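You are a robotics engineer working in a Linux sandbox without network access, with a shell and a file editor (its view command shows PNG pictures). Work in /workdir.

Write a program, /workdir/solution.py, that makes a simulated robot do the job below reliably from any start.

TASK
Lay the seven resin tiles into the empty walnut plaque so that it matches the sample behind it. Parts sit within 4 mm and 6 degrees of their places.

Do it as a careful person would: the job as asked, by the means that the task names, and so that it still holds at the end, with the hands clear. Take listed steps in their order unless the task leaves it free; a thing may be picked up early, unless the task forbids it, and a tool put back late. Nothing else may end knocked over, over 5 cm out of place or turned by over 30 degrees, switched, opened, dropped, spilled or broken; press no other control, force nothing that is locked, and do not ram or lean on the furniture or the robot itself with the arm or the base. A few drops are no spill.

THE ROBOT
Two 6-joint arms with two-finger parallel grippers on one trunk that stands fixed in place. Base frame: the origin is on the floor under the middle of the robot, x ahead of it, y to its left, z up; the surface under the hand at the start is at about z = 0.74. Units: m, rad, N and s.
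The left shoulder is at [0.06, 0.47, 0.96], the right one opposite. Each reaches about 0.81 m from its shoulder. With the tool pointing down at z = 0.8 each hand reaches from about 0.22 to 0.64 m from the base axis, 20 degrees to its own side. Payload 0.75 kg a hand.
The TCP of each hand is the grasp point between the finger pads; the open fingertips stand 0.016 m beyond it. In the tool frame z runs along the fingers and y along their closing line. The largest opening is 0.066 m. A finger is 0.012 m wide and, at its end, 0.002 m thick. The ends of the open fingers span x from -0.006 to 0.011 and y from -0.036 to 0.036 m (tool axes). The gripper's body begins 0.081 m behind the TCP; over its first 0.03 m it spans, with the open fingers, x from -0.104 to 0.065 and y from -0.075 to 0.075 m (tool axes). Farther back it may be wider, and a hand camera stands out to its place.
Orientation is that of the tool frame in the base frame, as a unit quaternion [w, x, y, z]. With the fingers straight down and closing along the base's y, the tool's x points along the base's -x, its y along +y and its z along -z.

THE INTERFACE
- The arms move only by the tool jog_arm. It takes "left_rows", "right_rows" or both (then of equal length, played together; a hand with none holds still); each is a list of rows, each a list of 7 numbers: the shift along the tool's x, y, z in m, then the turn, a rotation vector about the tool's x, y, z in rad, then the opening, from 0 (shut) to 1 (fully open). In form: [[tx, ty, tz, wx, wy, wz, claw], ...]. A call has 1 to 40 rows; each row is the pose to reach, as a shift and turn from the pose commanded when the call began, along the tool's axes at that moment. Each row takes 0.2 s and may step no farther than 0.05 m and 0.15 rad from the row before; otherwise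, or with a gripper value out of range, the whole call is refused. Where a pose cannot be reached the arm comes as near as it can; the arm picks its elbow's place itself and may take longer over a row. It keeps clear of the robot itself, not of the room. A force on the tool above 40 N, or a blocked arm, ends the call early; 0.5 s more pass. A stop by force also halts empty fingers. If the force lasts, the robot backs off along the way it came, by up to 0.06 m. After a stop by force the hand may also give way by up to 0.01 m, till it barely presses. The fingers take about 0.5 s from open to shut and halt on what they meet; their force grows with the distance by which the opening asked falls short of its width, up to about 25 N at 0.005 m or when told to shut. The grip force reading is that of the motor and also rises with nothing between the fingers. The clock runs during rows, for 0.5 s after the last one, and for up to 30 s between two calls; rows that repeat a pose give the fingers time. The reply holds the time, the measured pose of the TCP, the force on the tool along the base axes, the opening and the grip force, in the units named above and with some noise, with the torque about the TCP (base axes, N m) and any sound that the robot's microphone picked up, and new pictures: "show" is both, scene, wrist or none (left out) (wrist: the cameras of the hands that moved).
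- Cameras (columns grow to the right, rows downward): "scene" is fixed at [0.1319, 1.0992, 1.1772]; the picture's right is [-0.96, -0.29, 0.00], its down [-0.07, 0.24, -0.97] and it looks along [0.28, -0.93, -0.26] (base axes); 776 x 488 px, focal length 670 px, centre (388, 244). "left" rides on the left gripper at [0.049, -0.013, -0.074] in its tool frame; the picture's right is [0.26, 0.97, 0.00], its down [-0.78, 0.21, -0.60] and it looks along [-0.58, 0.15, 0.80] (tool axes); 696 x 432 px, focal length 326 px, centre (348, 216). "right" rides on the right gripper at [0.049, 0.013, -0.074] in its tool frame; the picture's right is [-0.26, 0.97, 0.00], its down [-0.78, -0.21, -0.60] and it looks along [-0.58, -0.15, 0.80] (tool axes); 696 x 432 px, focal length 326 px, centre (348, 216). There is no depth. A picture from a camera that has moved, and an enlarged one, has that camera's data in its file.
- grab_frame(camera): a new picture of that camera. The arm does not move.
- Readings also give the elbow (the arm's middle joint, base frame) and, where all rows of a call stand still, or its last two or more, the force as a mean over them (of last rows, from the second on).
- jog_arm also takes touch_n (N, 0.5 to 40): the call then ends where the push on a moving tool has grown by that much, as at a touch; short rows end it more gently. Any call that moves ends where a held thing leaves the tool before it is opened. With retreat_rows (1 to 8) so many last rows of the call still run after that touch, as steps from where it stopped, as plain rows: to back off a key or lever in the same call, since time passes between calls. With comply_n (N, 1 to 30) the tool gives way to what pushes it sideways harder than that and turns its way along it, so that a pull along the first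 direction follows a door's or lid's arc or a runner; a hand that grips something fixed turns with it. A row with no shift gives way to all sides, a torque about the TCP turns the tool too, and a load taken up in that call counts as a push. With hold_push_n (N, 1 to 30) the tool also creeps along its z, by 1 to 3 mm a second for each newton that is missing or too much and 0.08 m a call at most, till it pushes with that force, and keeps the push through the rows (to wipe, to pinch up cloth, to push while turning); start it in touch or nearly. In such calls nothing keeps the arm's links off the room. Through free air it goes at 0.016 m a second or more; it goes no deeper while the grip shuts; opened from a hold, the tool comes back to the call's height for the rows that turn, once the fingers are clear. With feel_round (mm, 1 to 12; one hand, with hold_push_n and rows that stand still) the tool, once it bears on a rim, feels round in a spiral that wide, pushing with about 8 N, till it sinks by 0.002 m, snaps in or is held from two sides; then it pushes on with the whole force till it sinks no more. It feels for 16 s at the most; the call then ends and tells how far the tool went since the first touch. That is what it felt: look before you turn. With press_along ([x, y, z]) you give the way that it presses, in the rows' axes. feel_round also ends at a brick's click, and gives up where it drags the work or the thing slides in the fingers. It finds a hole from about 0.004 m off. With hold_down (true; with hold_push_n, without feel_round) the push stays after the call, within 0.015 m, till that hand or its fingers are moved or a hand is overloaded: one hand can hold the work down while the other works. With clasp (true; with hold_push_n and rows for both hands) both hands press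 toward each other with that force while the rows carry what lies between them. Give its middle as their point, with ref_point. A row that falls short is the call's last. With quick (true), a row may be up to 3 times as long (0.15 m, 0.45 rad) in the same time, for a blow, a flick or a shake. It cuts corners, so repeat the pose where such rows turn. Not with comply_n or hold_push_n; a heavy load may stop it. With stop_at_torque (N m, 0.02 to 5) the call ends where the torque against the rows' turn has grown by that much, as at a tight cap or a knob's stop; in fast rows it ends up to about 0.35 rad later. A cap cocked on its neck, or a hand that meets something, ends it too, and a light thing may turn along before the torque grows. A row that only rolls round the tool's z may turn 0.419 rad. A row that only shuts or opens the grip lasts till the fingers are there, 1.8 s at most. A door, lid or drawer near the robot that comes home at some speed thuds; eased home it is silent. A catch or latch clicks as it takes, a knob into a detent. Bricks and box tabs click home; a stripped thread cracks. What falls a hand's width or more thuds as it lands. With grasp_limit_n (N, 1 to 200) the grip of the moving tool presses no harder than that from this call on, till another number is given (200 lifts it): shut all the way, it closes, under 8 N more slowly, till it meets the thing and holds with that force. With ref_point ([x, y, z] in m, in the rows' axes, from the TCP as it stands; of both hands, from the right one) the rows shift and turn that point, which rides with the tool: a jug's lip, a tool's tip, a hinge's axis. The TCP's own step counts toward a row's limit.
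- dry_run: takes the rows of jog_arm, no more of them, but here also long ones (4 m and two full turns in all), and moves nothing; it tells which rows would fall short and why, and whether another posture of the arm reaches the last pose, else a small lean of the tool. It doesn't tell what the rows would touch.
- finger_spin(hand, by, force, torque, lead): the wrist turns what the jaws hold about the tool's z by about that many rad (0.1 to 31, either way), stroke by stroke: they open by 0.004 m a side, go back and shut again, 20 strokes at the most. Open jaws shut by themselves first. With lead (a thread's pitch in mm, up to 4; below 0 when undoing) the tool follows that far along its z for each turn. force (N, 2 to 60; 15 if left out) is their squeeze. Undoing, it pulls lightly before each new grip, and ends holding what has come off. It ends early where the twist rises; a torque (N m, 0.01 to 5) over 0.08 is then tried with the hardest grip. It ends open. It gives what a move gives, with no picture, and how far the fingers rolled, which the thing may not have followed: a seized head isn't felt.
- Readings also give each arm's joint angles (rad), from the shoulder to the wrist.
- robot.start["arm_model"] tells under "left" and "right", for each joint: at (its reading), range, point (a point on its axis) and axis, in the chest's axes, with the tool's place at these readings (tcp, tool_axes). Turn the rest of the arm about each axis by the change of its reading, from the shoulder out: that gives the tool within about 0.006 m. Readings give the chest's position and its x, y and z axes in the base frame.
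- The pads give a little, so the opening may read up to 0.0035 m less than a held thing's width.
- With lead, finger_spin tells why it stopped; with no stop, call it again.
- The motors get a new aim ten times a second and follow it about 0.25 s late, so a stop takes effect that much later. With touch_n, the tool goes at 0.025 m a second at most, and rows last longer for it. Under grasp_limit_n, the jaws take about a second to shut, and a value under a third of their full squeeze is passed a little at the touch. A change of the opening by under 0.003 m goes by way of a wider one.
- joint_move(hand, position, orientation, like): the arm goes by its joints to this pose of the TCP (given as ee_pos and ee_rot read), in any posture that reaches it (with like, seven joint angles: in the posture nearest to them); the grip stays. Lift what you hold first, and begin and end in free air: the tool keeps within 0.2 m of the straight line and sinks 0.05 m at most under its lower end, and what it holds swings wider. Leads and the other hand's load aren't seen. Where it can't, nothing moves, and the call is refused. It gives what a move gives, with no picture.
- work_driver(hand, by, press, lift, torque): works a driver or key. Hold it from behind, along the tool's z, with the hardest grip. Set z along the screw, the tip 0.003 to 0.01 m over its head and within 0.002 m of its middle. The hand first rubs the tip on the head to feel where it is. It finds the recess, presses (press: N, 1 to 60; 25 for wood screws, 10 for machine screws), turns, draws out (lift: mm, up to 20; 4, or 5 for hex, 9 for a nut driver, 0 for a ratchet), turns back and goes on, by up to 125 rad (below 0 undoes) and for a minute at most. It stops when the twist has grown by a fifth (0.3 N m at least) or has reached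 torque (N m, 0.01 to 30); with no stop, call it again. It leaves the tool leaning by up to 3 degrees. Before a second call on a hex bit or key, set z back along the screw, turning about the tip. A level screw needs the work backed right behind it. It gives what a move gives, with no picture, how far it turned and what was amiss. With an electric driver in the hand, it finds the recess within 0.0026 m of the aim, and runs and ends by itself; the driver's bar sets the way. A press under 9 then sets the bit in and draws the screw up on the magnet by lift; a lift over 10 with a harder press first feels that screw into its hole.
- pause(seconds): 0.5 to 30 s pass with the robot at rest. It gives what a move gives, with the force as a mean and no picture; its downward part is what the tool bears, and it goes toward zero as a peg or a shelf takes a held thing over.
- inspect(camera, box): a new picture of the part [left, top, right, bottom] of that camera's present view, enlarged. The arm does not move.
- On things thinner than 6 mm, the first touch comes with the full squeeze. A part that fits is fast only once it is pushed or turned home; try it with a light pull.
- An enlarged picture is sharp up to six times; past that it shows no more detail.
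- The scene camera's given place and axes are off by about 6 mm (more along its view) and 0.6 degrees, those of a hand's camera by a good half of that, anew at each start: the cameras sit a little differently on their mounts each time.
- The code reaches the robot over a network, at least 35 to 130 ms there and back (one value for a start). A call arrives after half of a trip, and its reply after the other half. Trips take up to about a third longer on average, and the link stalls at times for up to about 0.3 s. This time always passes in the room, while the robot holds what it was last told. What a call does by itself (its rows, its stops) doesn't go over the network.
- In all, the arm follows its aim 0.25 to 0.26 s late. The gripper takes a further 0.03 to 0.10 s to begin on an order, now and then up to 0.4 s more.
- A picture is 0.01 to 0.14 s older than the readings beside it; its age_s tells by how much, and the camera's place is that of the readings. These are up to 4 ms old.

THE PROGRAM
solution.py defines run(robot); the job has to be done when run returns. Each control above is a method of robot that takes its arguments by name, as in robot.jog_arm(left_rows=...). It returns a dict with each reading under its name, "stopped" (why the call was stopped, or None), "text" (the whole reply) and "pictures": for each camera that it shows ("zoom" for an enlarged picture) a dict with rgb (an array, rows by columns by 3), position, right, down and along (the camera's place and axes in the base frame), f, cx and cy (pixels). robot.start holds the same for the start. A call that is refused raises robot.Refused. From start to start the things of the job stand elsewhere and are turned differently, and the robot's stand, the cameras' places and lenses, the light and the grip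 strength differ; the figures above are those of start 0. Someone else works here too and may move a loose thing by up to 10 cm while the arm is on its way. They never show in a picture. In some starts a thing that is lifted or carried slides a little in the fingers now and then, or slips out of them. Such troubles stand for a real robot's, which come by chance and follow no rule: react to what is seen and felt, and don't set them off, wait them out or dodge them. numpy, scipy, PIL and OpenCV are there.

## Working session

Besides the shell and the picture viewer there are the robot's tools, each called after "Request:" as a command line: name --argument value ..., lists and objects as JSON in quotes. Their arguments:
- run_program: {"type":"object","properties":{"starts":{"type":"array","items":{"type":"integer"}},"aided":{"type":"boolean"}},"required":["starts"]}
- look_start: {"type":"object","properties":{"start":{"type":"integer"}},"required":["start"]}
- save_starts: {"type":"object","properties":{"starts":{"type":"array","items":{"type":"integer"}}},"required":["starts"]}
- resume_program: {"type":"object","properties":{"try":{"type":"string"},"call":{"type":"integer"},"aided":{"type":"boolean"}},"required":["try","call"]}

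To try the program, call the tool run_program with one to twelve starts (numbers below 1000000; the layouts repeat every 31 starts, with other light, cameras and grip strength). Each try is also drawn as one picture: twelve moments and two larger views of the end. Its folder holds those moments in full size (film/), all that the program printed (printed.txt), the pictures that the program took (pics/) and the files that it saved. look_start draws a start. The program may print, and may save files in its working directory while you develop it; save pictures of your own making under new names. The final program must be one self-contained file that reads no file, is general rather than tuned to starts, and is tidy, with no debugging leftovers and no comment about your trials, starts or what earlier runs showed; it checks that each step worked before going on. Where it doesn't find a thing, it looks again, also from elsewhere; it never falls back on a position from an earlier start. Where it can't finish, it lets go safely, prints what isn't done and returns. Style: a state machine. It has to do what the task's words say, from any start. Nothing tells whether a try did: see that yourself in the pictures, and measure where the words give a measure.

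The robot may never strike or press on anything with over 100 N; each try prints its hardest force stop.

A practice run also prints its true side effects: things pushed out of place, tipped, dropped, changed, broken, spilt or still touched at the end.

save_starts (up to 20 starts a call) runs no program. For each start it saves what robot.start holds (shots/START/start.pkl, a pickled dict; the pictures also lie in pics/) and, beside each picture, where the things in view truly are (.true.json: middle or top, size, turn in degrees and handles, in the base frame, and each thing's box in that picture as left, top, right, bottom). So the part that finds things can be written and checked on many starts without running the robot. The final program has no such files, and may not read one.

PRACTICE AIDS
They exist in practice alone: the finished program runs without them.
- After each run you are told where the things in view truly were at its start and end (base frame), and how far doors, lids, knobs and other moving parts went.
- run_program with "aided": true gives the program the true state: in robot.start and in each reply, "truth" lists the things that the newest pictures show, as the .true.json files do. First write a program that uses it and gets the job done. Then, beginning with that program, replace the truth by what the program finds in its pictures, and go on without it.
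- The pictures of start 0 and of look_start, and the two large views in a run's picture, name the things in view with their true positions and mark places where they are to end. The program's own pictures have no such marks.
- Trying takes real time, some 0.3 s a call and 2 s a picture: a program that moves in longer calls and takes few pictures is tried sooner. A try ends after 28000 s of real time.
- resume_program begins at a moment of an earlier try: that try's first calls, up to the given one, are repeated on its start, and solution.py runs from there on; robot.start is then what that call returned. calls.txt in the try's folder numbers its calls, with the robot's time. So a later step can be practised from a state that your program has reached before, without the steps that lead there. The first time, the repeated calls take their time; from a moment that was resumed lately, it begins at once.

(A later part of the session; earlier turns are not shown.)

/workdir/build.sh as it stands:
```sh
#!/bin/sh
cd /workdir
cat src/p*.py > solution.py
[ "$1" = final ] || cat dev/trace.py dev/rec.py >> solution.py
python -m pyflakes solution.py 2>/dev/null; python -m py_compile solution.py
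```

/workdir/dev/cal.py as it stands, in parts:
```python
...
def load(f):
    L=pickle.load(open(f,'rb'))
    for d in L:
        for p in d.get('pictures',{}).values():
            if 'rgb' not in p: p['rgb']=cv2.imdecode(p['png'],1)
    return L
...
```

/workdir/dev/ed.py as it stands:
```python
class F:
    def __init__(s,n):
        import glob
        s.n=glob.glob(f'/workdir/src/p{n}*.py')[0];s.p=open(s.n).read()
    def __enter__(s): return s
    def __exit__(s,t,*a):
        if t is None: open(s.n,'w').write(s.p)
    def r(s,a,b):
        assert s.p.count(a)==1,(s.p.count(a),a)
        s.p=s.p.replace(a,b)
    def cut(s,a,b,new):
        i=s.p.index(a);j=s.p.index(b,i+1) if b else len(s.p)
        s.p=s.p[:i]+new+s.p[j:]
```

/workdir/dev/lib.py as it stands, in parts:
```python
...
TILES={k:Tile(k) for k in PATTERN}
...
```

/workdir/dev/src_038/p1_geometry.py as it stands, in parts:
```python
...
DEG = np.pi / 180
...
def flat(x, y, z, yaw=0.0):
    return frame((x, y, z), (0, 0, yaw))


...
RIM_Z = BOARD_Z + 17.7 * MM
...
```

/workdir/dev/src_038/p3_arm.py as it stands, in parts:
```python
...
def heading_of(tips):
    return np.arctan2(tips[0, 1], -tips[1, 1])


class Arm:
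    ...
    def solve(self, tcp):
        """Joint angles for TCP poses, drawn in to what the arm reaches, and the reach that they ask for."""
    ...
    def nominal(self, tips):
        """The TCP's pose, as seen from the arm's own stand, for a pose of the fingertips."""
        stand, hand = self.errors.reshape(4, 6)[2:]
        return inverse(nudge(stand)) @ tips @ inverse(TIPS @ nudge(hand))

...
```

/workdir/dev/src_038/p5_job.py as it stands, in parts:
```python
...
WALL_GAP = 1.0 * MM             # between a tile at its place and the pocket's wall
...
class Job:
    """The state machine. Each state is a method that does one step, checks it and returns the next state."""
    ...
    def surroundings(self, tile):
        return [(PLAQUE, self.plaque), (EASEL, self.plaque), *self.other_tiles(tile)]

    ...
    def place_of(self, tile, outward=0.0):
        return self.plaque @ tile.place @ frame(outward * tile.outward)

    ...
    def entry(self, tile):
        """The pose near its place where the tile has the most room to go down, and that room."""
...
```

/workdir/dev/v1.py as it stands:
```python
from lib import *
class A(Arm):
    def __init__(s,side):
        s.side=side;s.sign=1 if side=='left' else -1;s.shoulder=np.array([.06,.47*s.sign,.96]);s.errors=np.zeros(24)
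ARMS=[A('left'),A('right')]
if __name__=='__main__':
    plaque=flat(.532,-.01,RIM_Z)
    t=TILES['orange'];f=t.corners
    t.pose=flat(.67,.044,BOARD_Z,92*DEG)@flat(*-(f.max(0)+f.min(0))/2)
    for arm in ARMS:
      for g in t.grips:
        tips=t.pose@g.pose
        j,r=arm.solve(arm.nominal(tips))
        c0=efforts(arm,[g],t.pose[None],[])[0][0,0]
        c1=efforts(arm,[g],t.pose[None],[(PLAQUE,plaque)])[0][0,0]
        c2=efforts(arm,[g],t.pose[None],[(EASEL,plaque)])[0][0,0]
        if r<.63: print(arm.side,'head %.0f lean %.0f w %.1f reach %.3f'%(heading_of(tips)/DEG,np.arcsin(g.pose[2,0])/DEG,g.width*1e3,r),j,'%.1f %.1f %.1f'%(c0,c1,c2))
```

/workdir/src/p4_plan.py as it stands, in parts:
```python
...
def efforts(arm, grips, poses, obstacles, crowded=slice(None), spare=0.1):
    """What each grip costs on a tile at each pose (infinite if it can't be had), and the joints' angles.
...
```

```bash
cd /workdir; cp dev/final_038.py solution.py; for s in 347 346; do echo == $s; grep "TEST\|grasp>[rw]\|lift>\|A move\|search>" runs/040_start$s/out.txt | cut -c1-110 | sed 's/^#[0-9-]* [0-9]*s//' | tr '\n' ' ' | sed 's/TEST/\nTEST/g'; echo; done
```

```text
== 347
 search>plan lost [] 
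TEST ('pink', 35.6, -90, 39, 0)  lift>carry gap 35.4 held 0.1 1.3 -0.5 1.0 -0.2 -0.6 
TEST ('pink', 35.6, -90, 39, -2)  lift>carry gap 35.4 held 0.7 0.0 -0.5 -0.7 -1.1 -2.1 
TEST ('pink', 35.6, -90, 39, -3.5)  lift>carry gap 35.5 held -0.3 0.1 -0.7 0.3 0.4 0.4 
TEST ('pink', 34.7, -62, 24, 0)  lift>carry gap 34.1 held -1.3 1.7 1.1 0.5 0.4 0.7 
TEST ('pink', 34.7, -62, 24, -2)  lift>carry gap 34.7 held -0.1 -0.3 0.0 0.2 0.4 0.2 
TEST ('pink', 34.7, -62, 24, -3.5)  lift>carry gap 34.4 held -0.4 0.8 0.3 0.6 0.2 -0.3 
TEST ('pink', 34.7, 118, 24, 0)  lift>carry gap 34.5 held -0.5 0.5 -0.5 0.6 0.0 1.4 A move ended early: stopped in row 7 (left hand): the held thing left the tool; the commanded pose is now the   search>plan lost [] pink at 475.5 279.4 748.1 -0.1 -0.2 -84.1 tilt 0 
TEST ('pink', 34.7, 118, 24, -2)  lift>carry gap 34.5 held -0.3 0.6 0.3 0.5 0.0 0.3 
TEST ('pink', 34.7, 118, 24, -3.5)  lift>carry gap 34.3 held 0.5 -0.4 1.0 0.4 0.2 -0.7 
TEST ('pink', 35.6, 90, 30, 0)  lift>carry gap 35.5 held 0.0 -0.8 0.1 1.0 0.4 -0.2 
TEST ('pink', 35.6, 90, 30, -2)  lift>carry gap 35.6 held -0.1 -0.8 0.2 0.5 -0.1 0.3 
TEST ('pink', 35.6, 90, 30, -3.5)  lift>carry gap 35.4 held 0.4 1.6 0.6 0.6 0.5 -1.4 
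TEST ('purple', 36.2, 12, 30, 0)  lift>carry gap 35.6 held 1.3 0.8 0.3 0.8 0.6 -1.9 
TEST ('purple', 36.2, 12, 30, -2)  lift>carry gap 35.5 held -0.4 0.3 -0.2 0.5 0.6 -0.4 
TEST ('purple', 36.2, 12, 30, -3.5)  lift>carry gap 35.6 held -0.2 0.4 -0.2 0.4 0.5 -0.6  lift>carry gap 31.9 held -0.2 -0.6 0.2 0.3 -0.0 -0.3 
TEST ('white', 32.2, -62, 30, 0)  lift>carry gap 31.5 held -0.1 -0.1 0.5 0.1 -0.3 0.1 
TEST ('white', 32.2, -62, 30, -2)  lift>carry gap 31.7 held 0.2 -0.7 -0.2 -0.0 -0.3 0.1 
TEST ('white', 32.2, -62, 30, -3.5)  lift>carry gap 31.9 held 0.1 -0.5 0.9 -0.1 0.1 0.2 
== 346
 search>plan lost []  lift>carry gap 52.3 held -0.4 0.1 3.0 0.9 -0.6 0.1 
TEST ('pink', 35.6, -90, 39, 0)  lift>carry gap 35.7 held 0.2 0.4 0.1 1.4 -0.1 -0.8 
TEST ('pink', 35.6, -90, 39, 2)  lift>carry gap 35.7 held -0.1 -0.7 -0.6 -0.3 0.3 -0.1 
TEST ('pink', 35.6, -90, 39, 3.5)  lift>carry gap 35.7 held 0.4 -0.5 0.0 1.4 -0.8 -1.2 
TEST ('pink', 34.7, -62, 24, 0)  lift>carry gap 34.6 held -0.4 0.7 -0.4 -0.4 -0.2 0.2 
TEST ('pink', 34.7, -62, 24, 2)  lift>carry gap 34.6 held -0.2 0.4 -0.6 -0.4 -0.5 -0.3 
TEST ('pink', 34.7, -62, 24, 3.5)  lift>carry gap 34.6 held 0.1 -0.1 0.7 -0.4 -0.6 -0.1 
TEST ('pink', 34.7, 118, 24, 0)  lift>carry gap 34.7 held 0.5 -0.2 1.2 0.6 -0.1 -0.4 
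TEST ('pink', 34.7, 118, 24, 2)  lift>carry gap 34.6 held 1.0 -1.3 0.9 0.5 0.3 -0.4 
TEST ('pink', 34.7, 118, 24, 3.5)  lift>carry gap 34.5 held 0.2 0.1 0.3 0.2 -0.0 0.1 
TEST ('pink', 35.6, 90, 30, 0)  lift>carry gap 35.7 held -0.5 1.2 0.4 -0.1 -0.4 1.5 
TEST ('pink', 35.6, 90, 30, 2)  lift>carry gap 35.6 held -0.0 -0.1 0.1 0.1 0.0 -0.4 
TEST ('pink', 35.6, 90, 30, 3.5)  lift>carry gap 35.4 held -0.2 0.5 -0.3 0.0 0.1 0.2 
TEST ('purple', 36.2, 12, 30, 0)  lift>carry gap 35.9 held 0.9 0.5 -0.2 0.6 0.1 -0.6 
TEST ('purple', 36.2, 12, 30, 2)  lift>carry gap 35.5 held -0.9 0.1 0.3 -0.1 0.1 -0.6 
TEST ('purple', 36.2, 12, 30, 3.5)  lift>carry gap 36.0 held -0.3 0.1 0.5 -0.0 0.2 -0.3  lift>carry gap 31.9 held 0.6 0.7 -0.1 0.1 0.1 -0.1 
TEST ('white', 32.2, -62, 30, 0)  lift>carry gap 32.0 held -0.3 0.3 -0.9 0.0 -0.1 -0.2 
TEST ('white', 32.2, -62, 30, 2)  lift>carry gap 31.9 held -0.8 1.2 -0.9 0.1 0.1 -0.1 
TEST ('white', 32.2, -62, 30, 3.5)  lift>carry gap 32.0 held -0.5 0.7 0.0 -0.1 -0.1 -0.5 
```

```bash
cd /workdir/dev; cat > g7.py <<'E'
from v1 import *
import pickle
T=pickle.load(open('truths.pkl','rb'))
for k,name in ((1,'green'),(3,'teal'),(6,'purple'),(14,'teal')):
    rng=np.random.default_rng(k);off=flat(*rng.normal(size=2)*.012,0,0)
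    J=Job.__new__(Job);J.arms=ARMS;J.tiles=list(TILES.values())
    c=T[k]['empty walnut plaque']['centre'];J.plaque=off@flat(c[0],c[1],RIM_Z)
    done=True
    for t in J.tiles:
        done&=t.name!=name
        t.pose=J.place_of(t,WALL_GAP);t.seated=done;t.lost=not done
    t=TILES[name];goal,_=J.entry(t);obs=J.surroundings(t)
    print(k,name,J.plaque[:2,3]*1e3)
    for arm in ARMS:
        c0=efforts(arm,t.grips,goal[None],[])[0][0]
        for i in np.argsort(c0)[:5]:
            g=t.grips[i]
            if c0[i]<np.inf: print('  ',arm.side,'h%.0f l%.0f'%(heading_of(g.pose)/DEG,np.arcsin(g.pose[2,0])/DEG),'%.1f'%c0[i],np.array([efforts(arm,[g],goal[None],[o])[0][0,0]-c0[i] for o in obs]),arm.solve(arm.nominal(goal@g.pose)))
        for g in t.grips:
            j,r=arm.solve(arm.nominal(goal@g.pose))
            if g.pose[2,0]>.3 and r<.61: print('      ',arm.side,'h%.0f l%.0f'%(heading_of(g.pose)/DEG,np.arcsin(g.pose[2,0])/DEG),j,round(r,3))
E
python g7.py; python - <<'E'
import glob,pickle,numpy as np
P=[]
for f in sorted(glob.glob('/workdir/runs/02[0-3]*/rec.pkl')):
    L=pickle.load(open(f,'rb'))
    p=[j['plaque'] for d in L for j in d.get('job',[]) if j['plaque'] is not None]
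    if p:P.append(p[0][0,3])
print(len(P),np.percentile(P,[0,10,50,90,100]))
E
cd ../runs; cat 02[0-6]*/out.txt | grep -o "[a-z]* [a-z]* FINAL c[0-9.]* h[-0-9]* l-[2-4][0-9]" | wc -l;  cat 02[0-6]*/out.txt | grep -c FINAL
```

```text
1 green [536.15  49.86]
   left h106 l-48 6.2 [0. 0. 0. 0. 0.] (array([-0.6 ,  1.09,  0.92, -0.92,  0.64,  1.32]), np.float64(0.5666544561399277))
       left h-74 l30 [-0.65  1.25  0.45 -0.36  1.04 -2.37] 0.601
       left h-74 l36 [-0.63  1.15  0.7  -0.51  0.84 -2.22] 0.587
       left h-74 l39 [-0.62  1.12  0.78 -0.6   0.77 -2.13] 0.58
       left h-0 l36 [-0.89  1.27  0.45  0.55  1.06  2.07] 0.603
       left h-0 l39 [-0.9   1.25  0.52  0.62  1.    2.  ] 0.598
       left h-90 l36 [-0.59  1.27  0.45 -0.58  1.11 -1.98] 0.61
       left h-90 l39 [-0.58  1.28  0.45 -0.64  1.08 -1.94] 0.605
   right h-168 l-48 6.0 [0. 0. 0. 0. 0.] (array([ 0.89,  1.09,  0.92, -0.91,  0.63,  1.3 ]), np.float64(0.5662505313520646))
       right h-0 l36 [ 0.89  1.27  0.45 -0.55  1.06 -2.06] 0.605
       right h-0 l39 [ 0.9   1.27  0.47 -0.62  1.03 -2.01] 0.6
       right h90 l39 [0.59 1.28 0.45 0.64 1.08 1.95] 0.608
       right h12 l30 [ 0.84  1.25  0.45 -0.35  1.03 -2.39] 0.601
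       right h12 l36 [ 0.86  1.15  0.7  -0.5   0.83 -2.24] 0.587
       right h12 l39 [ 0.87  1.12  0.78 -0.59  0.76 -2.15] 0.58
3 teal [556.49 -40.67]
       left h0 l36 [-0.86  1.27  0.45  0.54  1.05  2.09] 0.609
       left h0 l39 [-0.87  1.28  0.45  0.6   1.02  2.05] 0.604
       left h0 l36 [-0.86  1.27  0.45  0.54  1.05  2.09] 0.609
       left h0 l39 [-0.87  1.28  0.45  0.6   1.02  2.05] 0.604
   right h-111 l-48 6.0 [0. 0. 0. 0.] (array([ 0.61,  1.1 ,  0.89,  0.86,  0.59, -1.2 ]), np.float64(0.5701570743992553))
       right h69 l30 [0.65 1.25 0.45 0.32 1.01 2.47] 0.607
       right h69 l36 [0.63 1.19 0.63 0.45 0.83 2.34] 0.592
       right h69 l39 [0.62 1.15 0.72 0.54 0.75 2.26] 0.585
6 purple [544.64  11.32]
       left h0 l36 [-0.86  1.27  0.45  0.54  1.04  2.1 ] 0.608
       left h0 l39 [-0.87  1.28  0.45  0.6   1.01  2.05] 0.602
   right h-118 l-42 4.5 [0. 0. 0. 0. 0. 0. 0.] (array([ 0.66,  1.11,  0.83,  0.52,  0.59, -0.77]), np.float64(0.5759590670985721))
   right h-118 l-48 5.8 [0. 0. 0. 0. 0. 0. 0.] (array([ 0.64,  1.07,  0.95,  0.8 ,  0.45, -1.05]), np.float64(0.5629320846513713))
       right h62 l30 [0.68 1.25 0.45 0.24 0.97 2.65] 0.603
       right h62 l36 [0.66 1.15 0.7  0.36 0.74 2.53] 0.587
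       right h62 l39 [0.66 1.12 0.79 0.44 0.65 2.44] 0.579
       right h12 l36 [ 0.85  1.27  0.45 -0.45  0.94 -2.33] 0.607
       right h12 l39 [ 0.86  1.28  0.47 -0.51  0.89 -2.27] 0.6
14 teal [540.35 -21.75]
   left h-180 l-42 4.5 [0. 0. 0. 0.] (array([-0.88,  1.11,  0.82,  0.76,  0.85, -1.29]), np.float64(0.5765289062025347))
   left h-180 l-42 4.5 [0. 0. 0. 0.] (array([-0.88,  1.11,  0.82,  0.76,  0.85, -1.29]), np.float64(0.5766709550005581))
   left h-180 l-48 5.8 [0. 0. 0. 0.] (array([-0.9 ,  1.09,  0.91,  0.95,  0.8 , -1.48]), np.float64(0.5677778175336579))
   left h-180 l-48 5.8 [0. 0. 0. 0.] (array([-0.9 ,  1.09,  0.91,  0.95,  0.8 , -1.48]), np.float64(0.5679160272915553))
       left h0 l24 [-0.82  1.23  0.45  0.33  1.18  2.24] 0.609
       left h0 l30 [-0.84  1.2   0.56  0.44  1.06  2.15] 0.596
       left h0 l36 [-0.86  1.13  0.73  0.59  0.93  2.  ] 0.584
       left h0 l39 [-0.87  1.12  0.8   0.68  0.88  1.92] 0.579
       left h-90 l30 [-0.59  1.25  0.45 -0.47  1.17 -2.04] 0.608
       left h-90 l36 [-0.57  1.24  0.51 -0.59  1.1  -1.94] 0.598
       left h-90 l39 [-0.55  1.21  0.59 -0.67  1.04 -1.86] 0.594
       left h0 l24 [-0.82  1.23  0.45  0.33  1.18  2.24] 0.609
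       left h0 l30 [-0.84  1.2   0.56  0.44  1.06  2.15] 0.596
       left h0 l36 [-0.86  1.13  0.73  0.59  0.93  2.  ] 0.584
       left h0 l39 [-0.87  1.11  0.8   0.68  0.88  1.92] 0.579
   right h-111 l-48 6.0 [0. 0. 0. 0.] (array([ 0.65,  1.1 ,  0.9 ,  0.85,  0.55, -1.17]), np.float64(0.5681855819539962))
       right h69 l30 [0.69 1.25 0.45 0.3  1.   2.52] 0.606
       right h69 l36 [0.67 1.18 0.65 0.43 0.81 2.39] 0.59
       right h69 l39 [0.67 1.14 0.74 0.52 0.72 2.3 ] 0.583
18 [0.5071793  0.51910958 0.53394231 0.54180039 0.55093723]
3
303
```

```bash
cd /workdir/dev; python - <<'E'
from ed import F
with F(3) as f:
    f.r("""REACH = 0.601 ""","""JOINT_SPARE = np.array([0.1, 0.08, 0.1, 0.1, 0.1, 0.1])
REACH = 0.601 """)
with F(4) as f:
    f.r("spare=0.1","spare=JOINT_SPARE")
E
python g3.py | tr '\n' ';'; cd ..; ./build.sh final; awk 'length>120' solution.py; tail -4 solution.py; for s in 349 350 351 352 353 354 356 359 360 363 378 409; do ls -d runs/*_start$s 2>/dev/null; done
```

```text
0 11 43.1 ;1 11 43.3 ;2 12 46.0 ;3 11 57.3  (teal l-48);4 10 43.3  (white l-24);5 10 40.7 ;6 12 46.7 ;7 10 41.9 ;8 10 37.1 ;9 9 40.4 ;10 11 42.0 ;11 9 41.0 ;12 11 44.7 ;13 11 42.4 ;14 12 47.8 ;15 10 40.7 ;16 10 41.0 ;17 12 46.0 ;18 10 40.7 ;19 11 44.9 ;20 10 41.5 ;21 11 45.5 ;22 10 39.5 ;23 10 41.8 ;24 11 45.7 ;25 11 44.6 ;26 8 40.4 ;27 11 42.6 ;28 9 39.1 ;29 10 43.2 ;30 10 39.4 ;time 0.6505457023043691;

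def run(robot):
    Job(robot).run()
```

Request:
run_program --starts '[349,350,351,352,353,354,356,359,360,363,378,409]' --aided false

```text
start 349: the program ran to its end; ended at 704 s after 296 calls; force stops 0; side effects: none; picture: runs/041_start349/film.png
truly, at the start (base frame, m): green inlay tile middle [0.458, 0.089, 0.758], turned -60.0 degrees; pink inlay tile middle [0.486, 0.189, 0.758], turned -165.0 degrees; orange inlay tile middle [0.559, 0.084, 0.758], turned 137.0 degrees; white inlay tile middle [0.598, 0.183, 0.758], turned -50.0 degrees; teal inlay tile middle [0.468, -0.305, 0.758], turned -170.0 degrees; purple inlay tile middle [0.605, -0.513, 0.749], turned 22.0 degrees; blue inlay tile middle [0.587, -0.319, 0.758], turned -55.0 degrees; empty walnut plaque middle [0.532, -0.11, 0.758], turned -90.0 degrees; inlay work board middle [0.672, -0.11, 0.748], turned -90.0 degrees; finished sample middle [0.772, -0.11, 0.846], turned -90.0 degrees
truly, at the end (base frame, m): green inlay tile middle [0.56, -0.163, 0.771], turned -89.0 degrees; pink inlay tile middle [0.503, -0.12, 0.771], turned -90.0 degrees; orange inlay tile middle [0.51, -0.169, 0.771], turned -90.0 degrees; white inlay tile middle [0.532, -0.113, 0.771], turned -90.0 degrees; teal inlay tile middle [0.555, -0.054, 0.771], turned -90.0 degrees; purple inlay tile middle [0.56, -0.114, 0.771], turned -91.0 degrees; blue inlay tile middle [0.508, -0.054, 0.771], turned -90.0 degrees; empty walnut plaque middle [0.532, -0.11, 0.758], turned -90.0 degrees
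All seven tiles are in place.

start 350: the program ran to its end; ended at 743 s after 310 calls; force stops 0; side effects: none; picture: runs/041_start350/film.png
truly, at the start (base frame, m): green inlay tile middle [0.458, 0.189, 0.758], turned -60.0 degrees; pink inlay tile middle [0.486, 0.289, 0.758], turned -165.0 degrees; orange inlay tile middle [0.57, 0.193, 0.758], turned -25.0 degrees; white inlay tile middle [0.598, 0.283, 0.758], turned -50.0 degrees; teal inlay tile middle [0.468, -0.205, 0.758], turned -170.0 degrees; purple inlay tile middle [0.503, -0.32, 0.758], turned -40.0 degrees; blue inlay tile middle [0.587, -0.185, 0.758], turned 173.0 degrees; empty walnut plaque middle [0.532, -0.01, 0.758], turned -90.0 degrees
truly, at the end (base frame, m): green inlay tile middle [0.561, -0.063, 0.771], turned -90.0 degrees; pink inlay tile middle [0.504, -0.02, 0.771], turned -91.0 degrees; orange inlay tile middle [0.51, -0.07, 0.771], turned -90.0 degrees; white inlay tile middle [0.532, -0.014, 0.771], turned -90.0 degrees; teal inlay tile middle [0.555, 0.046, 0.771], turned -90.0 degrees; purple inlay tile middle [0.561, -0.012, 0.771], turned -90.0 degrees; blue inlay tile middle [0.509, 0.046, 0.771], turned -90.0 degrees
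A move ended early: stopped in row 10 (left hand): the held thing left the tool; the commanded pose is now the measured one
All seven tiles are in place.

start 351: the program ran to its end; ended at 736 s after 309 calls; force stops 0; side effects: none; picture: runs/041_start351/film.png
truly, at the start (base frame, m): green inlay tile middle [0.458, 0.239, 0.758], turned -60.0 degrees; pink inlay tile middle [0.486, 0.339, 0.758], turned -165.0 degrees; orange inlay tile middle [0.591, 0.232, 0.758], turned -72.0 degrees; white inlay tile middle [0.598, 0.333, 0.758], turned -50.0 degrees; teal inlay tile middle [0.468, -0.155, 0.758], turned -170.0 degrees; purple inlay tile middle [0.531, -0.303, 0.758], turned 68.0 degrees; blue inlay tile middle [0.587, -0.169, 0.758], turned -55.0 degrees; empty walnut plaque middle [0.532, 0.04, 0.758], turned -90.0 degrees; inlay work board middle [0.672, 0.04, 0.748], turned -90.0 degrees
truly, at the end (base frame, m): green inlay tile middle [0.56, -0.014, 0.771], turned -90.0 degrees; pink inlay tile middle [0.503, 0.031, 0.771], turned -90.0 degrees; orange inlay tile middle [0.51, -0.019, 0.771], turned -90.0 degrees; white inlay tile middle [0.531, 0.035, 0.771], turned -90.0 degrees; teal inlay tile middle [0.555, 0.096, 0.771], turned -90.0 degrees; purple inlay tile middle [0.561, 0.035, 0.771], turned -90.0 degrees; blue inlay tile middle [0.508, 0.096, 0.771], turned -90.0 degrees
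All seven tiles are in place.

start 352: the program ran to its end; ended at 687 s after 296 calls; force stops 0; side effects: none; picture: runs/041_start352/film.png
truly, at the start (base frame, m): green inlay tile middle [0.458, 0.189, 0.758], turned -60.0 degrees; pink inlay tile middle [0.486, 0.289, 0.758], turned -165.0 degrees; orange inlay tile middle [0.558, 0.185, 0.758], turned 40.0 degrees; white inlay tile middle [0.598, 0.283, 0.758], turned -50.0 degrees; teal inlay tile middle [0.468, -0.205, 0.758], turned -170.0 degrees; purple inlay tile middle [0.484, -0.45, 0.749], turned 99.0 degrees; blue inlay tile middle [0.587, -0.219, 0.758], turned -55.0 degrees; empty walnut plaque middle [0.532, -0.01, 0.758], turned -90.0 degrees
truly, at the end (base frame, m): green inlay tile middle [0.56, -0.063, 0.771], turned -90.0 degrees; pink inlay tile middle [0.503, -0.02, 0.771], turned -90.0 degrees; orange inlay tile middle [0.511, -0.069, 0.771], turned -90.0 degrees; white inlay tile middle [0.532, -0.015, 0.771], turned -89.0 degrees; teal inlay tile middle [0.555, 0.046, 0.771], turned -90.0 degrees; purple inlay tile middle [0.56, -0.013, 0.771], turned -90.0 degrees; blue inlay tile middle [0.508, 0.046, 0.771], turned -90.0 degrees
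All seven tiles are in place.

start 353: the program ran to its end; ended at 790 s after 330 calls; force stops 0; side effects: none; picture: runs/041_start353/film.png
truly, at the start (base frame, m): green inlay tile middle [0.458, 0.239, 0.758], turned -60.0 degrees; pink inlay tile middle [0.486, 0.339, 0.758], turned -165.0 degrees; orange inlay tile middle [0.577, 0.213, 0.758], turned 25.0 degrees; white inlay tile middle [0.594, 0.353, 0.758], turned -6.0 degrees; teal inlay tile middle [0.468, -0.155, 0.758], turned -170.0 degrees; purple inlay tile middle [0.503, -0.27, 0.758], turned -40.0 degrees; blue inlay tile middle [0.604, -0.17, 0.758], turned -49.0 degrees; empty walnut plaque middle [0.532, 0.04, 0.758], turned -90.0 degrees; inlay work board middle [0.672, 0.04, 0.748], turned -90.0 degrees
truly, at the end (base frame, m): green inlay tile middle [0.562, -0.013, 0.771], turned -90.0 degrees; pink inlay tile middle [0.504, 0.031, 0.771], turned -90.0 degrees; orange inlay tile middle [0.511, -0.019, 0.771], turned -90.0 degrees; white inlay tile middle [0.533, 0.037, 0.771], turned -90.0 degrees; teal inlay tile middle [0.554, 0.096, 0.771], turned -90.0 degrees; purple inlay tile middle [0.562, 0.035, 0.771], turned -90.0 degrees; blue inlay tile middle [0.509, 0.096, 0.771], turned -90.0 degrees
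All seven tiles are in place.

start 354: the program ran to its end; ended at 685 s after 293 calls; force stops 0; side effects: none; picture: runs/041_start354/film.png
truly, at the start (base frame, m): green inlay tile middle [0.468, 0.123, 0.758], turned -96.0 degrees; pink inlay tile middle [0.478, 0.266, 0.758], turned 4.0 degrees; orange inlay tile middle [0.57, 0.143, 0.758], turned -25.0 degrees; white inlay tile middle [0.598, 0.233, 0.758], turned -50.0 degrees; teal inlay tile middle [0.468, -0.255, 0.758], turned -170.0 degrees; purple inlay tile middle [0.42, -0.455, 0.749], turned 180.0 degrees; blue inlay tile middle [0.581, -0.267, 0.758], turned -136.0 degrees; empty walnut plaque middle [0.532, -0.06, 0.758], turned -90.0 degrees; inlay work board middle [0.672, -0.06, 0.748], turned -90.0 degrees
truly, at the end (base frame, m): green inlay tile middle [0.561, -0.113, 0.771], turned -90.0 degrees; pink inlay tile middle [0.504, -0.068, 0.771], turned -90.0 degrees; orange inlay tile middle [0.511, -0.119, 0.771], turned -90.0 degrees; white inlay tile middle [0.531, -0.063, 0.771], turned -90.0 degrees; teal inlay tile middle [0.555, -0.004, 0.771], turned -90.0 degrees; purple inlay tile middle [0.561, -0.063, 0.771], turned -90.0 degrees; blue inlay tile middle [0.51, -0.004, 0.771], turned -90.0 degrees
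All seven tiles are in place.

start 356: the program ran to its end; ended at 633 s after 268 calls; force stops 0; side effects: none; picture: runs/041_start356/film.png
truly, at the start (base frame, m): green inlay tile middle [0.458, 0.139, 0.758], turned -60.0 degrees; pink inlay tile middle [0.486, 0.239, 0.758], turned -165.0 degrees; orange inlay tile middle [0.574, 0.111, 0.758], turned 140.0 degrees; white inlay tile middle [0.583, 0.224, 0.758], turned -175.0 degrees; teal inlay tile middle [0.468, -0.255, 0.758], turned -170.0 degrees; purple inlay tile middle [0.497, -0.395, 0.758], turned 2.0 degrees; blue inlay tile middle [0.582, -0.261, 0.758], turned 134.0 degrees; empty walnut plaque middle [0.532, -0.06, 0.758], turned -90.0 degrees; inlay work board middle [0.672, -0.06, 0.748], turned -90.0 degrees; finished sample middle [0.772, -0.06, 0.846], turned -90.0 degrees
truly, at the end (base frame, m): green inlay tile middle [0.561, -0.112, 0.771], turned -90.0 degrees; pink inlay tile middle [0.504, -0.07, 0.771], turned -90.0 degrees; orange inlay tile middle [0.511, -0.119, 0.771], turned -90.0 degrees; white inlay tile middle [0.531, -0.064, 0.771], turned -91.0 degrees; teal inlay tile middle [0.555, -0.003, 0.771], turned -90.0 degrees; purple inlay tile middle [0.562, -0.062, 0.771], turned -90.0 degrees; blue inlay tile middle [0.509, -0.004, 0.771], turned -90.0 degrees
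All seven tiles are in place.

start 359: the program ran to its end; ended at 719 s after 301 calls; force stops 0; side effects: none; picture: runs/041_start359/film.png
truly, at the start (base frame, m): green inlay tile middle [0.458, 0.189, 0.758], turned -60.0 degrees; pink inlay tile middle [0.486, 0.289, 0.758], turned -165.0 degrees; orange inlay tile middle [0.57, 0.193, 0.758], turned -25.0 degrees; white inlay tile middle [0.598, 0.283, 0.758], turned -50.0 degrees; teal inlay tile middle [0.468, -0.205, 0.758], turned -170.0 degrees; purple inlay tile middle [0.503, -0.32, 0.758], turned -40.0 degrees; blue inlay tile middle [0.587, -0.219, 0.758], turned -55.0 degrees; empty walnut plaque middle [0.532, -0.01, 0.758], turned -90.0 degrees; inlay work board middle [0.672, -0.01, 0.748], turned -90.0 degrees; finished sample middle [0.772, -0.01, 0.846], turned -90.0 degrees
truly, at the end (base frame, m): green inlay tile middle [0.561, -0.063, 0.771], turned -90.0 degrees; pink inlay tile middle [0.503, -0.02, 0.771], turned -90.0 degrees; orange inlay tile middle [0.51, -0.069, 0.771], turned -90.0 degrees; white inlay tile middle [0.532, -0.013, 0.771], turned -90.0 degrees; teal inlay tile middle [0.555, 0.046, 0.771], turned -90.0 degrees; purple inlay tile middle [0.56, -0.013, 0.771], turned -90.0 degrees; blue inlay tile middle [0.51, 0.046, 0.771], turned -90.0 degrees
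All seven tiles are in place.

start 360: the program ran to its end; ended at 767 s after 327 calls; force stops 0; side effects: none; picture: runs/041_start360/film.png
truly, at the start (base frame, m): green inlay tile middle [0.458, 0.239, 0.758], turned -60.0 degrees; pink inlay tile middle [0.486, 0.339, 0.758], turned -165.0 degrees; orange inlay tile middle [0.57, 0.228, 0.758], turned -40.0 degrees; white inlay tile middle [0.585, 0.356, 0.758], turned 53.0 degrees; teal inlay tile middle [0.468, -0.155, 0.758], turned -170.0 degrees; purple inlay tile middle [0.504, -0.31, 0.758], turned -171.0 degrees; blue inlay tile middle [0.587, -0.169, 0.758], turned -55.0 degrees; empty walnut plaque middle [0.532, 0.04, 0.758], turned -90.0 degrees
truly, at the end (base frame, m): green inlay tile middle [0.561, -0.014, 0.771], turned -90.0 degrees; pink inlay tile middle [0.503, 0.031, 0.771], turned -90.0 degrees; orange inlay tile middle [0.511, -0.02, 0.771], turned -90.0 degrees; white inlay tile middle [0.531, 0.036, 0.771], turned -90.0 degrees; teal inlay tile middle [0.554, 0.096, 0.771], turned -90.0 degrees; purple inlay tile middle [0.561, 0.035, 0.771], turned -90.0 degrees; blue inlay tile middle [0.508, 0.096, 0.771], turned -90.0 degrees
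All seven tiles are in place.

start 363: the program ran to its end; ended at 702 s after 283 calls; force stops 0; side effects: none; picture: runs/041_start363/film.png
truly, at the start (base frame, m): green inlay tile middle [0.458, 0.139, 0.758], turned -60.0 degrees; pink inlay tile middle [0.486, 0.239, 0.758], turned -165.0 degrees; orange inlay tile middle [0.57, 0.143, 0.758], turned -25.0 degrees; white inlay tile middle [0.598, 0.233, 0.758], turned -50.0 degrees; teal inlay tile middle [0.455, -0.263, 0.758], turned 79.0 degrees; purple inlay tile middle [0.506, -0.402, 0.758], turned 114.0 degrees; blue inlay tile middle [0.587, -0.269, 0.758], turned -55.0 degrees; empty walnut plaque middle [0.532, -0.06, 0.758], turned -90.0 degrees; inlay work board middle [0.672, -0.06, 0.748], turned -90.0 degrees; finished sample middle [0.772, -0.06, 0.846], turned -90.0 degrees
truly, at the end (base frame, m): green inlay tile middle [0.561, -0.112, 0.771], turned -90.0 degrees; pink inlay tile middle [0.504, -0.069, 0.771], turned -90.0 degrees; orange inlay tile middle [0.511, -0.119, 0.771], turned -90.0 degrees; white inlay tile middle [0.534, -0.063, 0.771], turned -90.0 degrees; teal inlay tile middle [0.555, -0.003, 0.771], turned -90.0 degrees; purple inlay tile middle [0.562, -0.062, 0.771], turned -90.0 degrees; blue inlay tile middle [0.509, -0.003, 0.771], turned -90.0 degrees
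A move ended early: stopped in row 16 (right hand): the held thing left the tool; the commanded pose is now the measured one
A move ended early: stopped in row 8 (right hand): the held thing left the tool; the commanded pose is now the measured one
All seven tiles are in place.

start 378: the program ran to its end; ended at 751 s after 313 calls; force stops 0; side effects: none; picture: runs/041_start378/film.png
truly, at the start (base frame, m): green inlay tile middle [0.453, 0.173, 0.758], turned 117.0 degrees; pink inlay tile middle [0.486, 0.289, 0.758], turned -165.0 degrees; orange inlay tile middle [0.57, 0.193, 0.758], turned -25.0 degrees; white inlay tile middle [0.598, 0.283, 0.758], turned -50.0 degrees; teal inlay tile middle [0.468, -0.205, 0.758], turned -170.0 degrees; purple inlay tile middle [0.505, -0.332, 0.758], turned 88.0 degrees; blue inlay tile middle [0.565, -0.183, 0.758], turned 118.0 degrees; empty walnut plaque middle [0.532, -0.01, 0.758], turned -90.0 degrees
truly, at the end (base frame, m): green inlay tile middle [0.561, -0.063, 0.771], turned -90.0 degrees; pink inlay tile middle [0.503, -0.02, 0.771], turned -90.0 degrees; orange inlay tile middle [0.511, -0.07, 0.771], turned -90.0 degrees; white inlay tile middle [0.534, -0.014, 0.771], turned -90.0 degrees; teal inlay tile middle [0.554, 0.046, 0.771], turned -90.0 degrees; purple inlay tile middle [0.561, -0.014, 0.771], turned -90.0 degrees; blue inlay tile middle [0.508, 0.046, 0.771], turned -90.0 degrees
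A move ended early: stopped in row 9 (left hand): the held thing left the tool; the commanded pose is now the measured one
All seven tiles are in place.

start 409: the program ran to its end; ended at 801 s after 331 calls; force stops 0; side effects: none; picture: runs/041_start409/film.png
truly, at the start (base frame, m): green inlay tile middle [0.453, 0.173, 0.758], turned 117.0 degrees; pink inlay tile middle [0.486, 0.289, 0.758], turned -165.0 degrees; orange inlay tile middle [0.57, 0.193, 0.758], turned -25.0 degrees; white inlay tile middle [0.598, 0.283, 0.758], turned -50.0 degrees; teal inlay tile middle [0.468, -0.205, 0.758], turned -170.0 degrees; purple inlay tile middle [0.505, -0.332, 0.758], turned 88.0 degrees; blue inlay tile middle [0.565, -0.183, 0.758], turned 118.0 degrees; empty walnut plaque middle [0.532, -0.01, 0.758], turned -90.0 degrees; inlay work board middle [0.672, -0.01, 0.748], turned -90.0 degrees; finished sample middle [0.772, -0.01, 0.846], turned -90.0 degrees
truly, at the end (base frame, m): green inlay tile middle [0.56, -0.063, 0.771], turned -90.0 degrees; pink inlay tile middle [0.503, -0.018, 0.771], turned -90.0 degrees; orange inlay tile middle [0.51, -0.069, 0.771], turned -90.0 degrees; white inlay tile middle [0.533, -0.013, 0.771], turned -90.0 degrees; teal inlay tile middle [0.555, 0.046, 0.771], turned -90.0 degrees; purple inlay tile middle [0.561, -0.015, 0.771], turned -90.0 degrees; blue inlay tile middle [0.509, 0.046, 0.771], turned -90.0 degrees
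A move ended early: stopped in row 8 (right hand): the held thing left the tool; the commanded pose is now the measured one
A move ended early: stopped in row 13 (left hand): the held thing left the tool; the commanded pose is now the measured one
A move ended early: stopped in row 2 (left hand): the held thing left the tool; the commanded pose is now the measured one
All seven tiles are in place.
```

```bash
cd /workdir; cp solution.py dev/final_041.py; cp -r src dev/src_041; cmp solution.py runs/041_start409/solution.py && echo "same as tried"; grep -n "open(\|pickle\|truth\|_REC\|TEST" solution.py; grep -n "print(" solution.py; python - <<'E'
import cv2,glob,numpy as np,os
ims=[]
for d in sorted(glob.glob('runs/041_*')):
    f=max(glob.glob(d+'/pics/*_zoom.png'),key=lambda f:int(os.path.basename(f).split('_')[0]))
    im=cv2.resize(cv2.imread(f),(320,240),interpolation=cv2.INTER_AREA)[::-1,::-1].copy();cv2.putText(im,d[-3:],(5,20),0,.7,(0,255,255),2);ims.append(im)
cv2.imwrite('/tmp/end041.png',np.vstack([np.hstack(ims[i:i+4]) for i in range(0,12,4)]))
E
```

```text
same as tried
998:                print(f"A move ended early: {reason}")
1002:        print(f"Not in place: {', '.join(left)}." if left else "All seven tiles are in place.")
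1515:        print(f"Stopping: {reason}.")
```

View /tmp/end041.png

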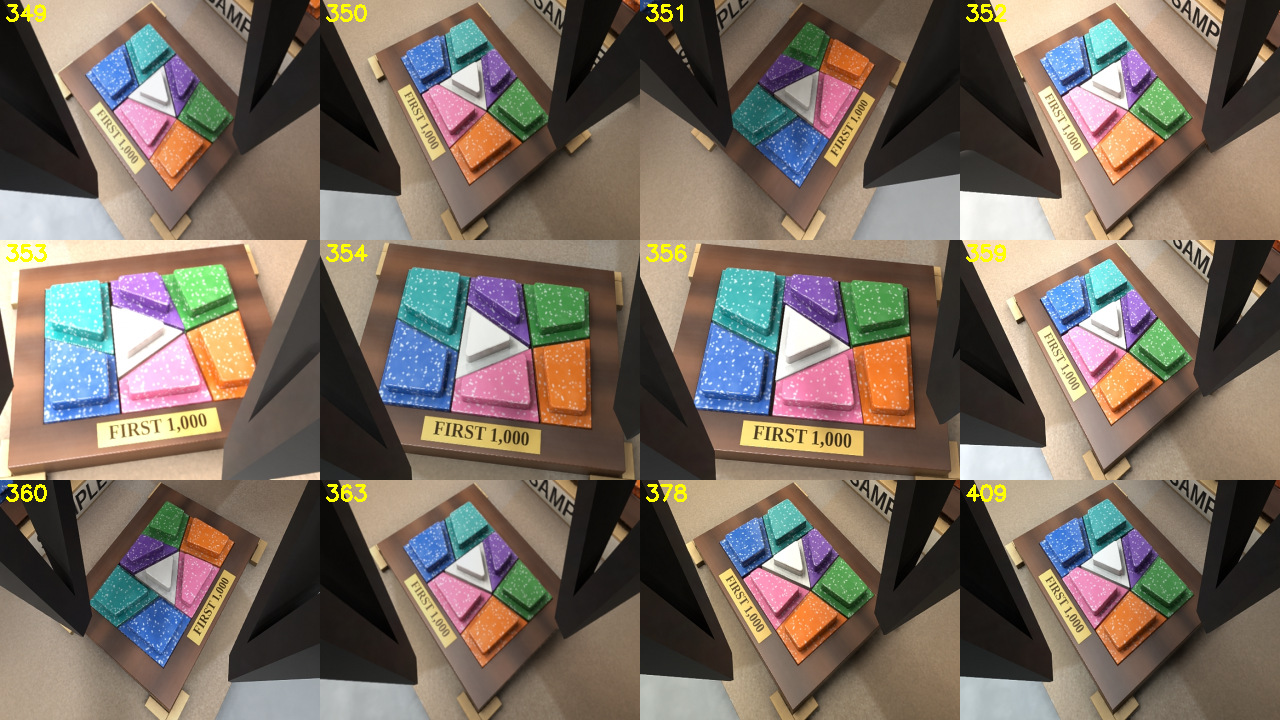

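View /workdir/runs/041_start409/film.png

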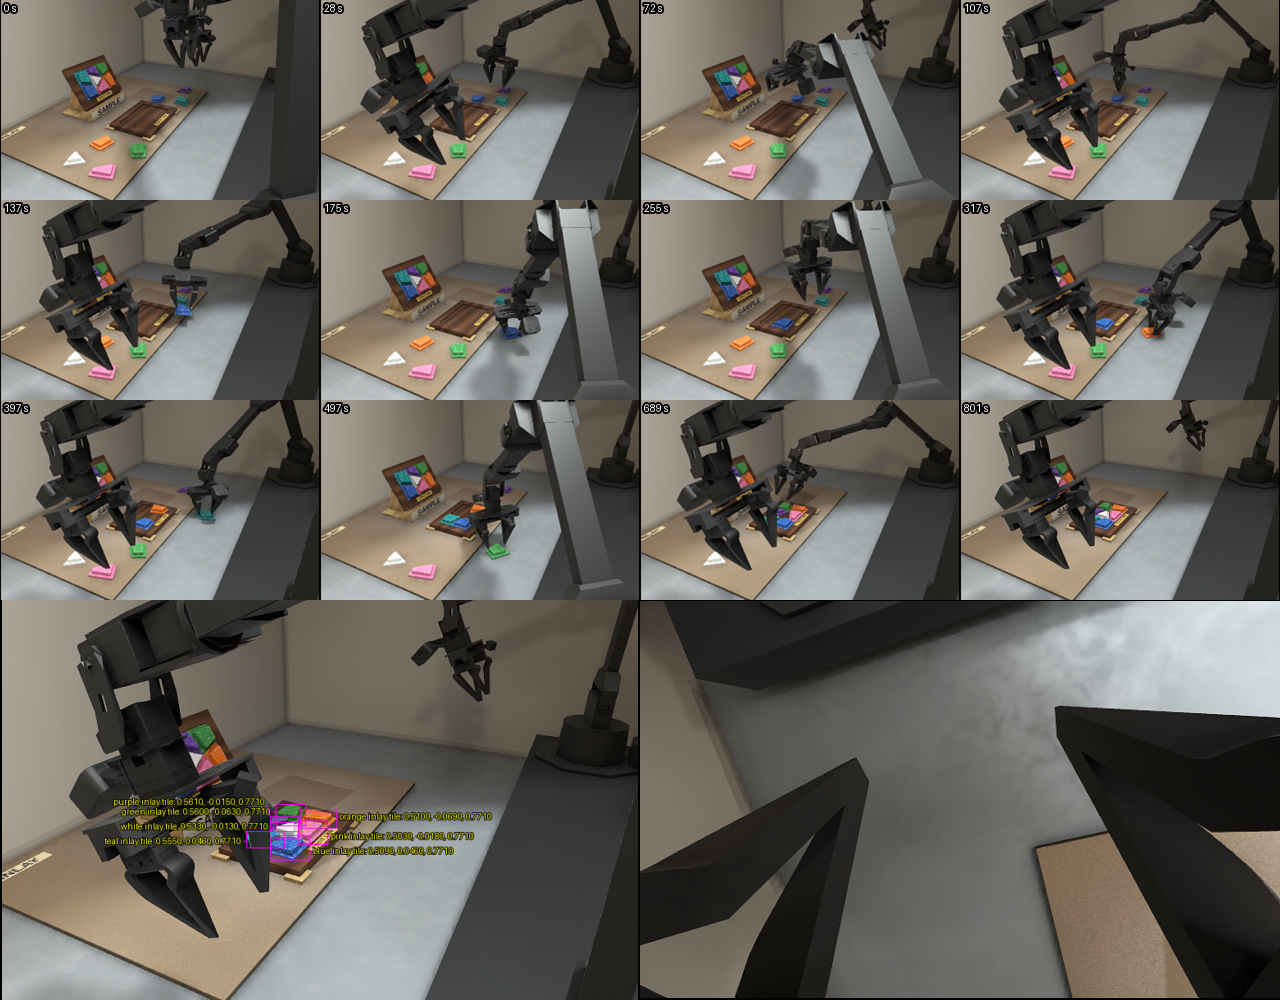

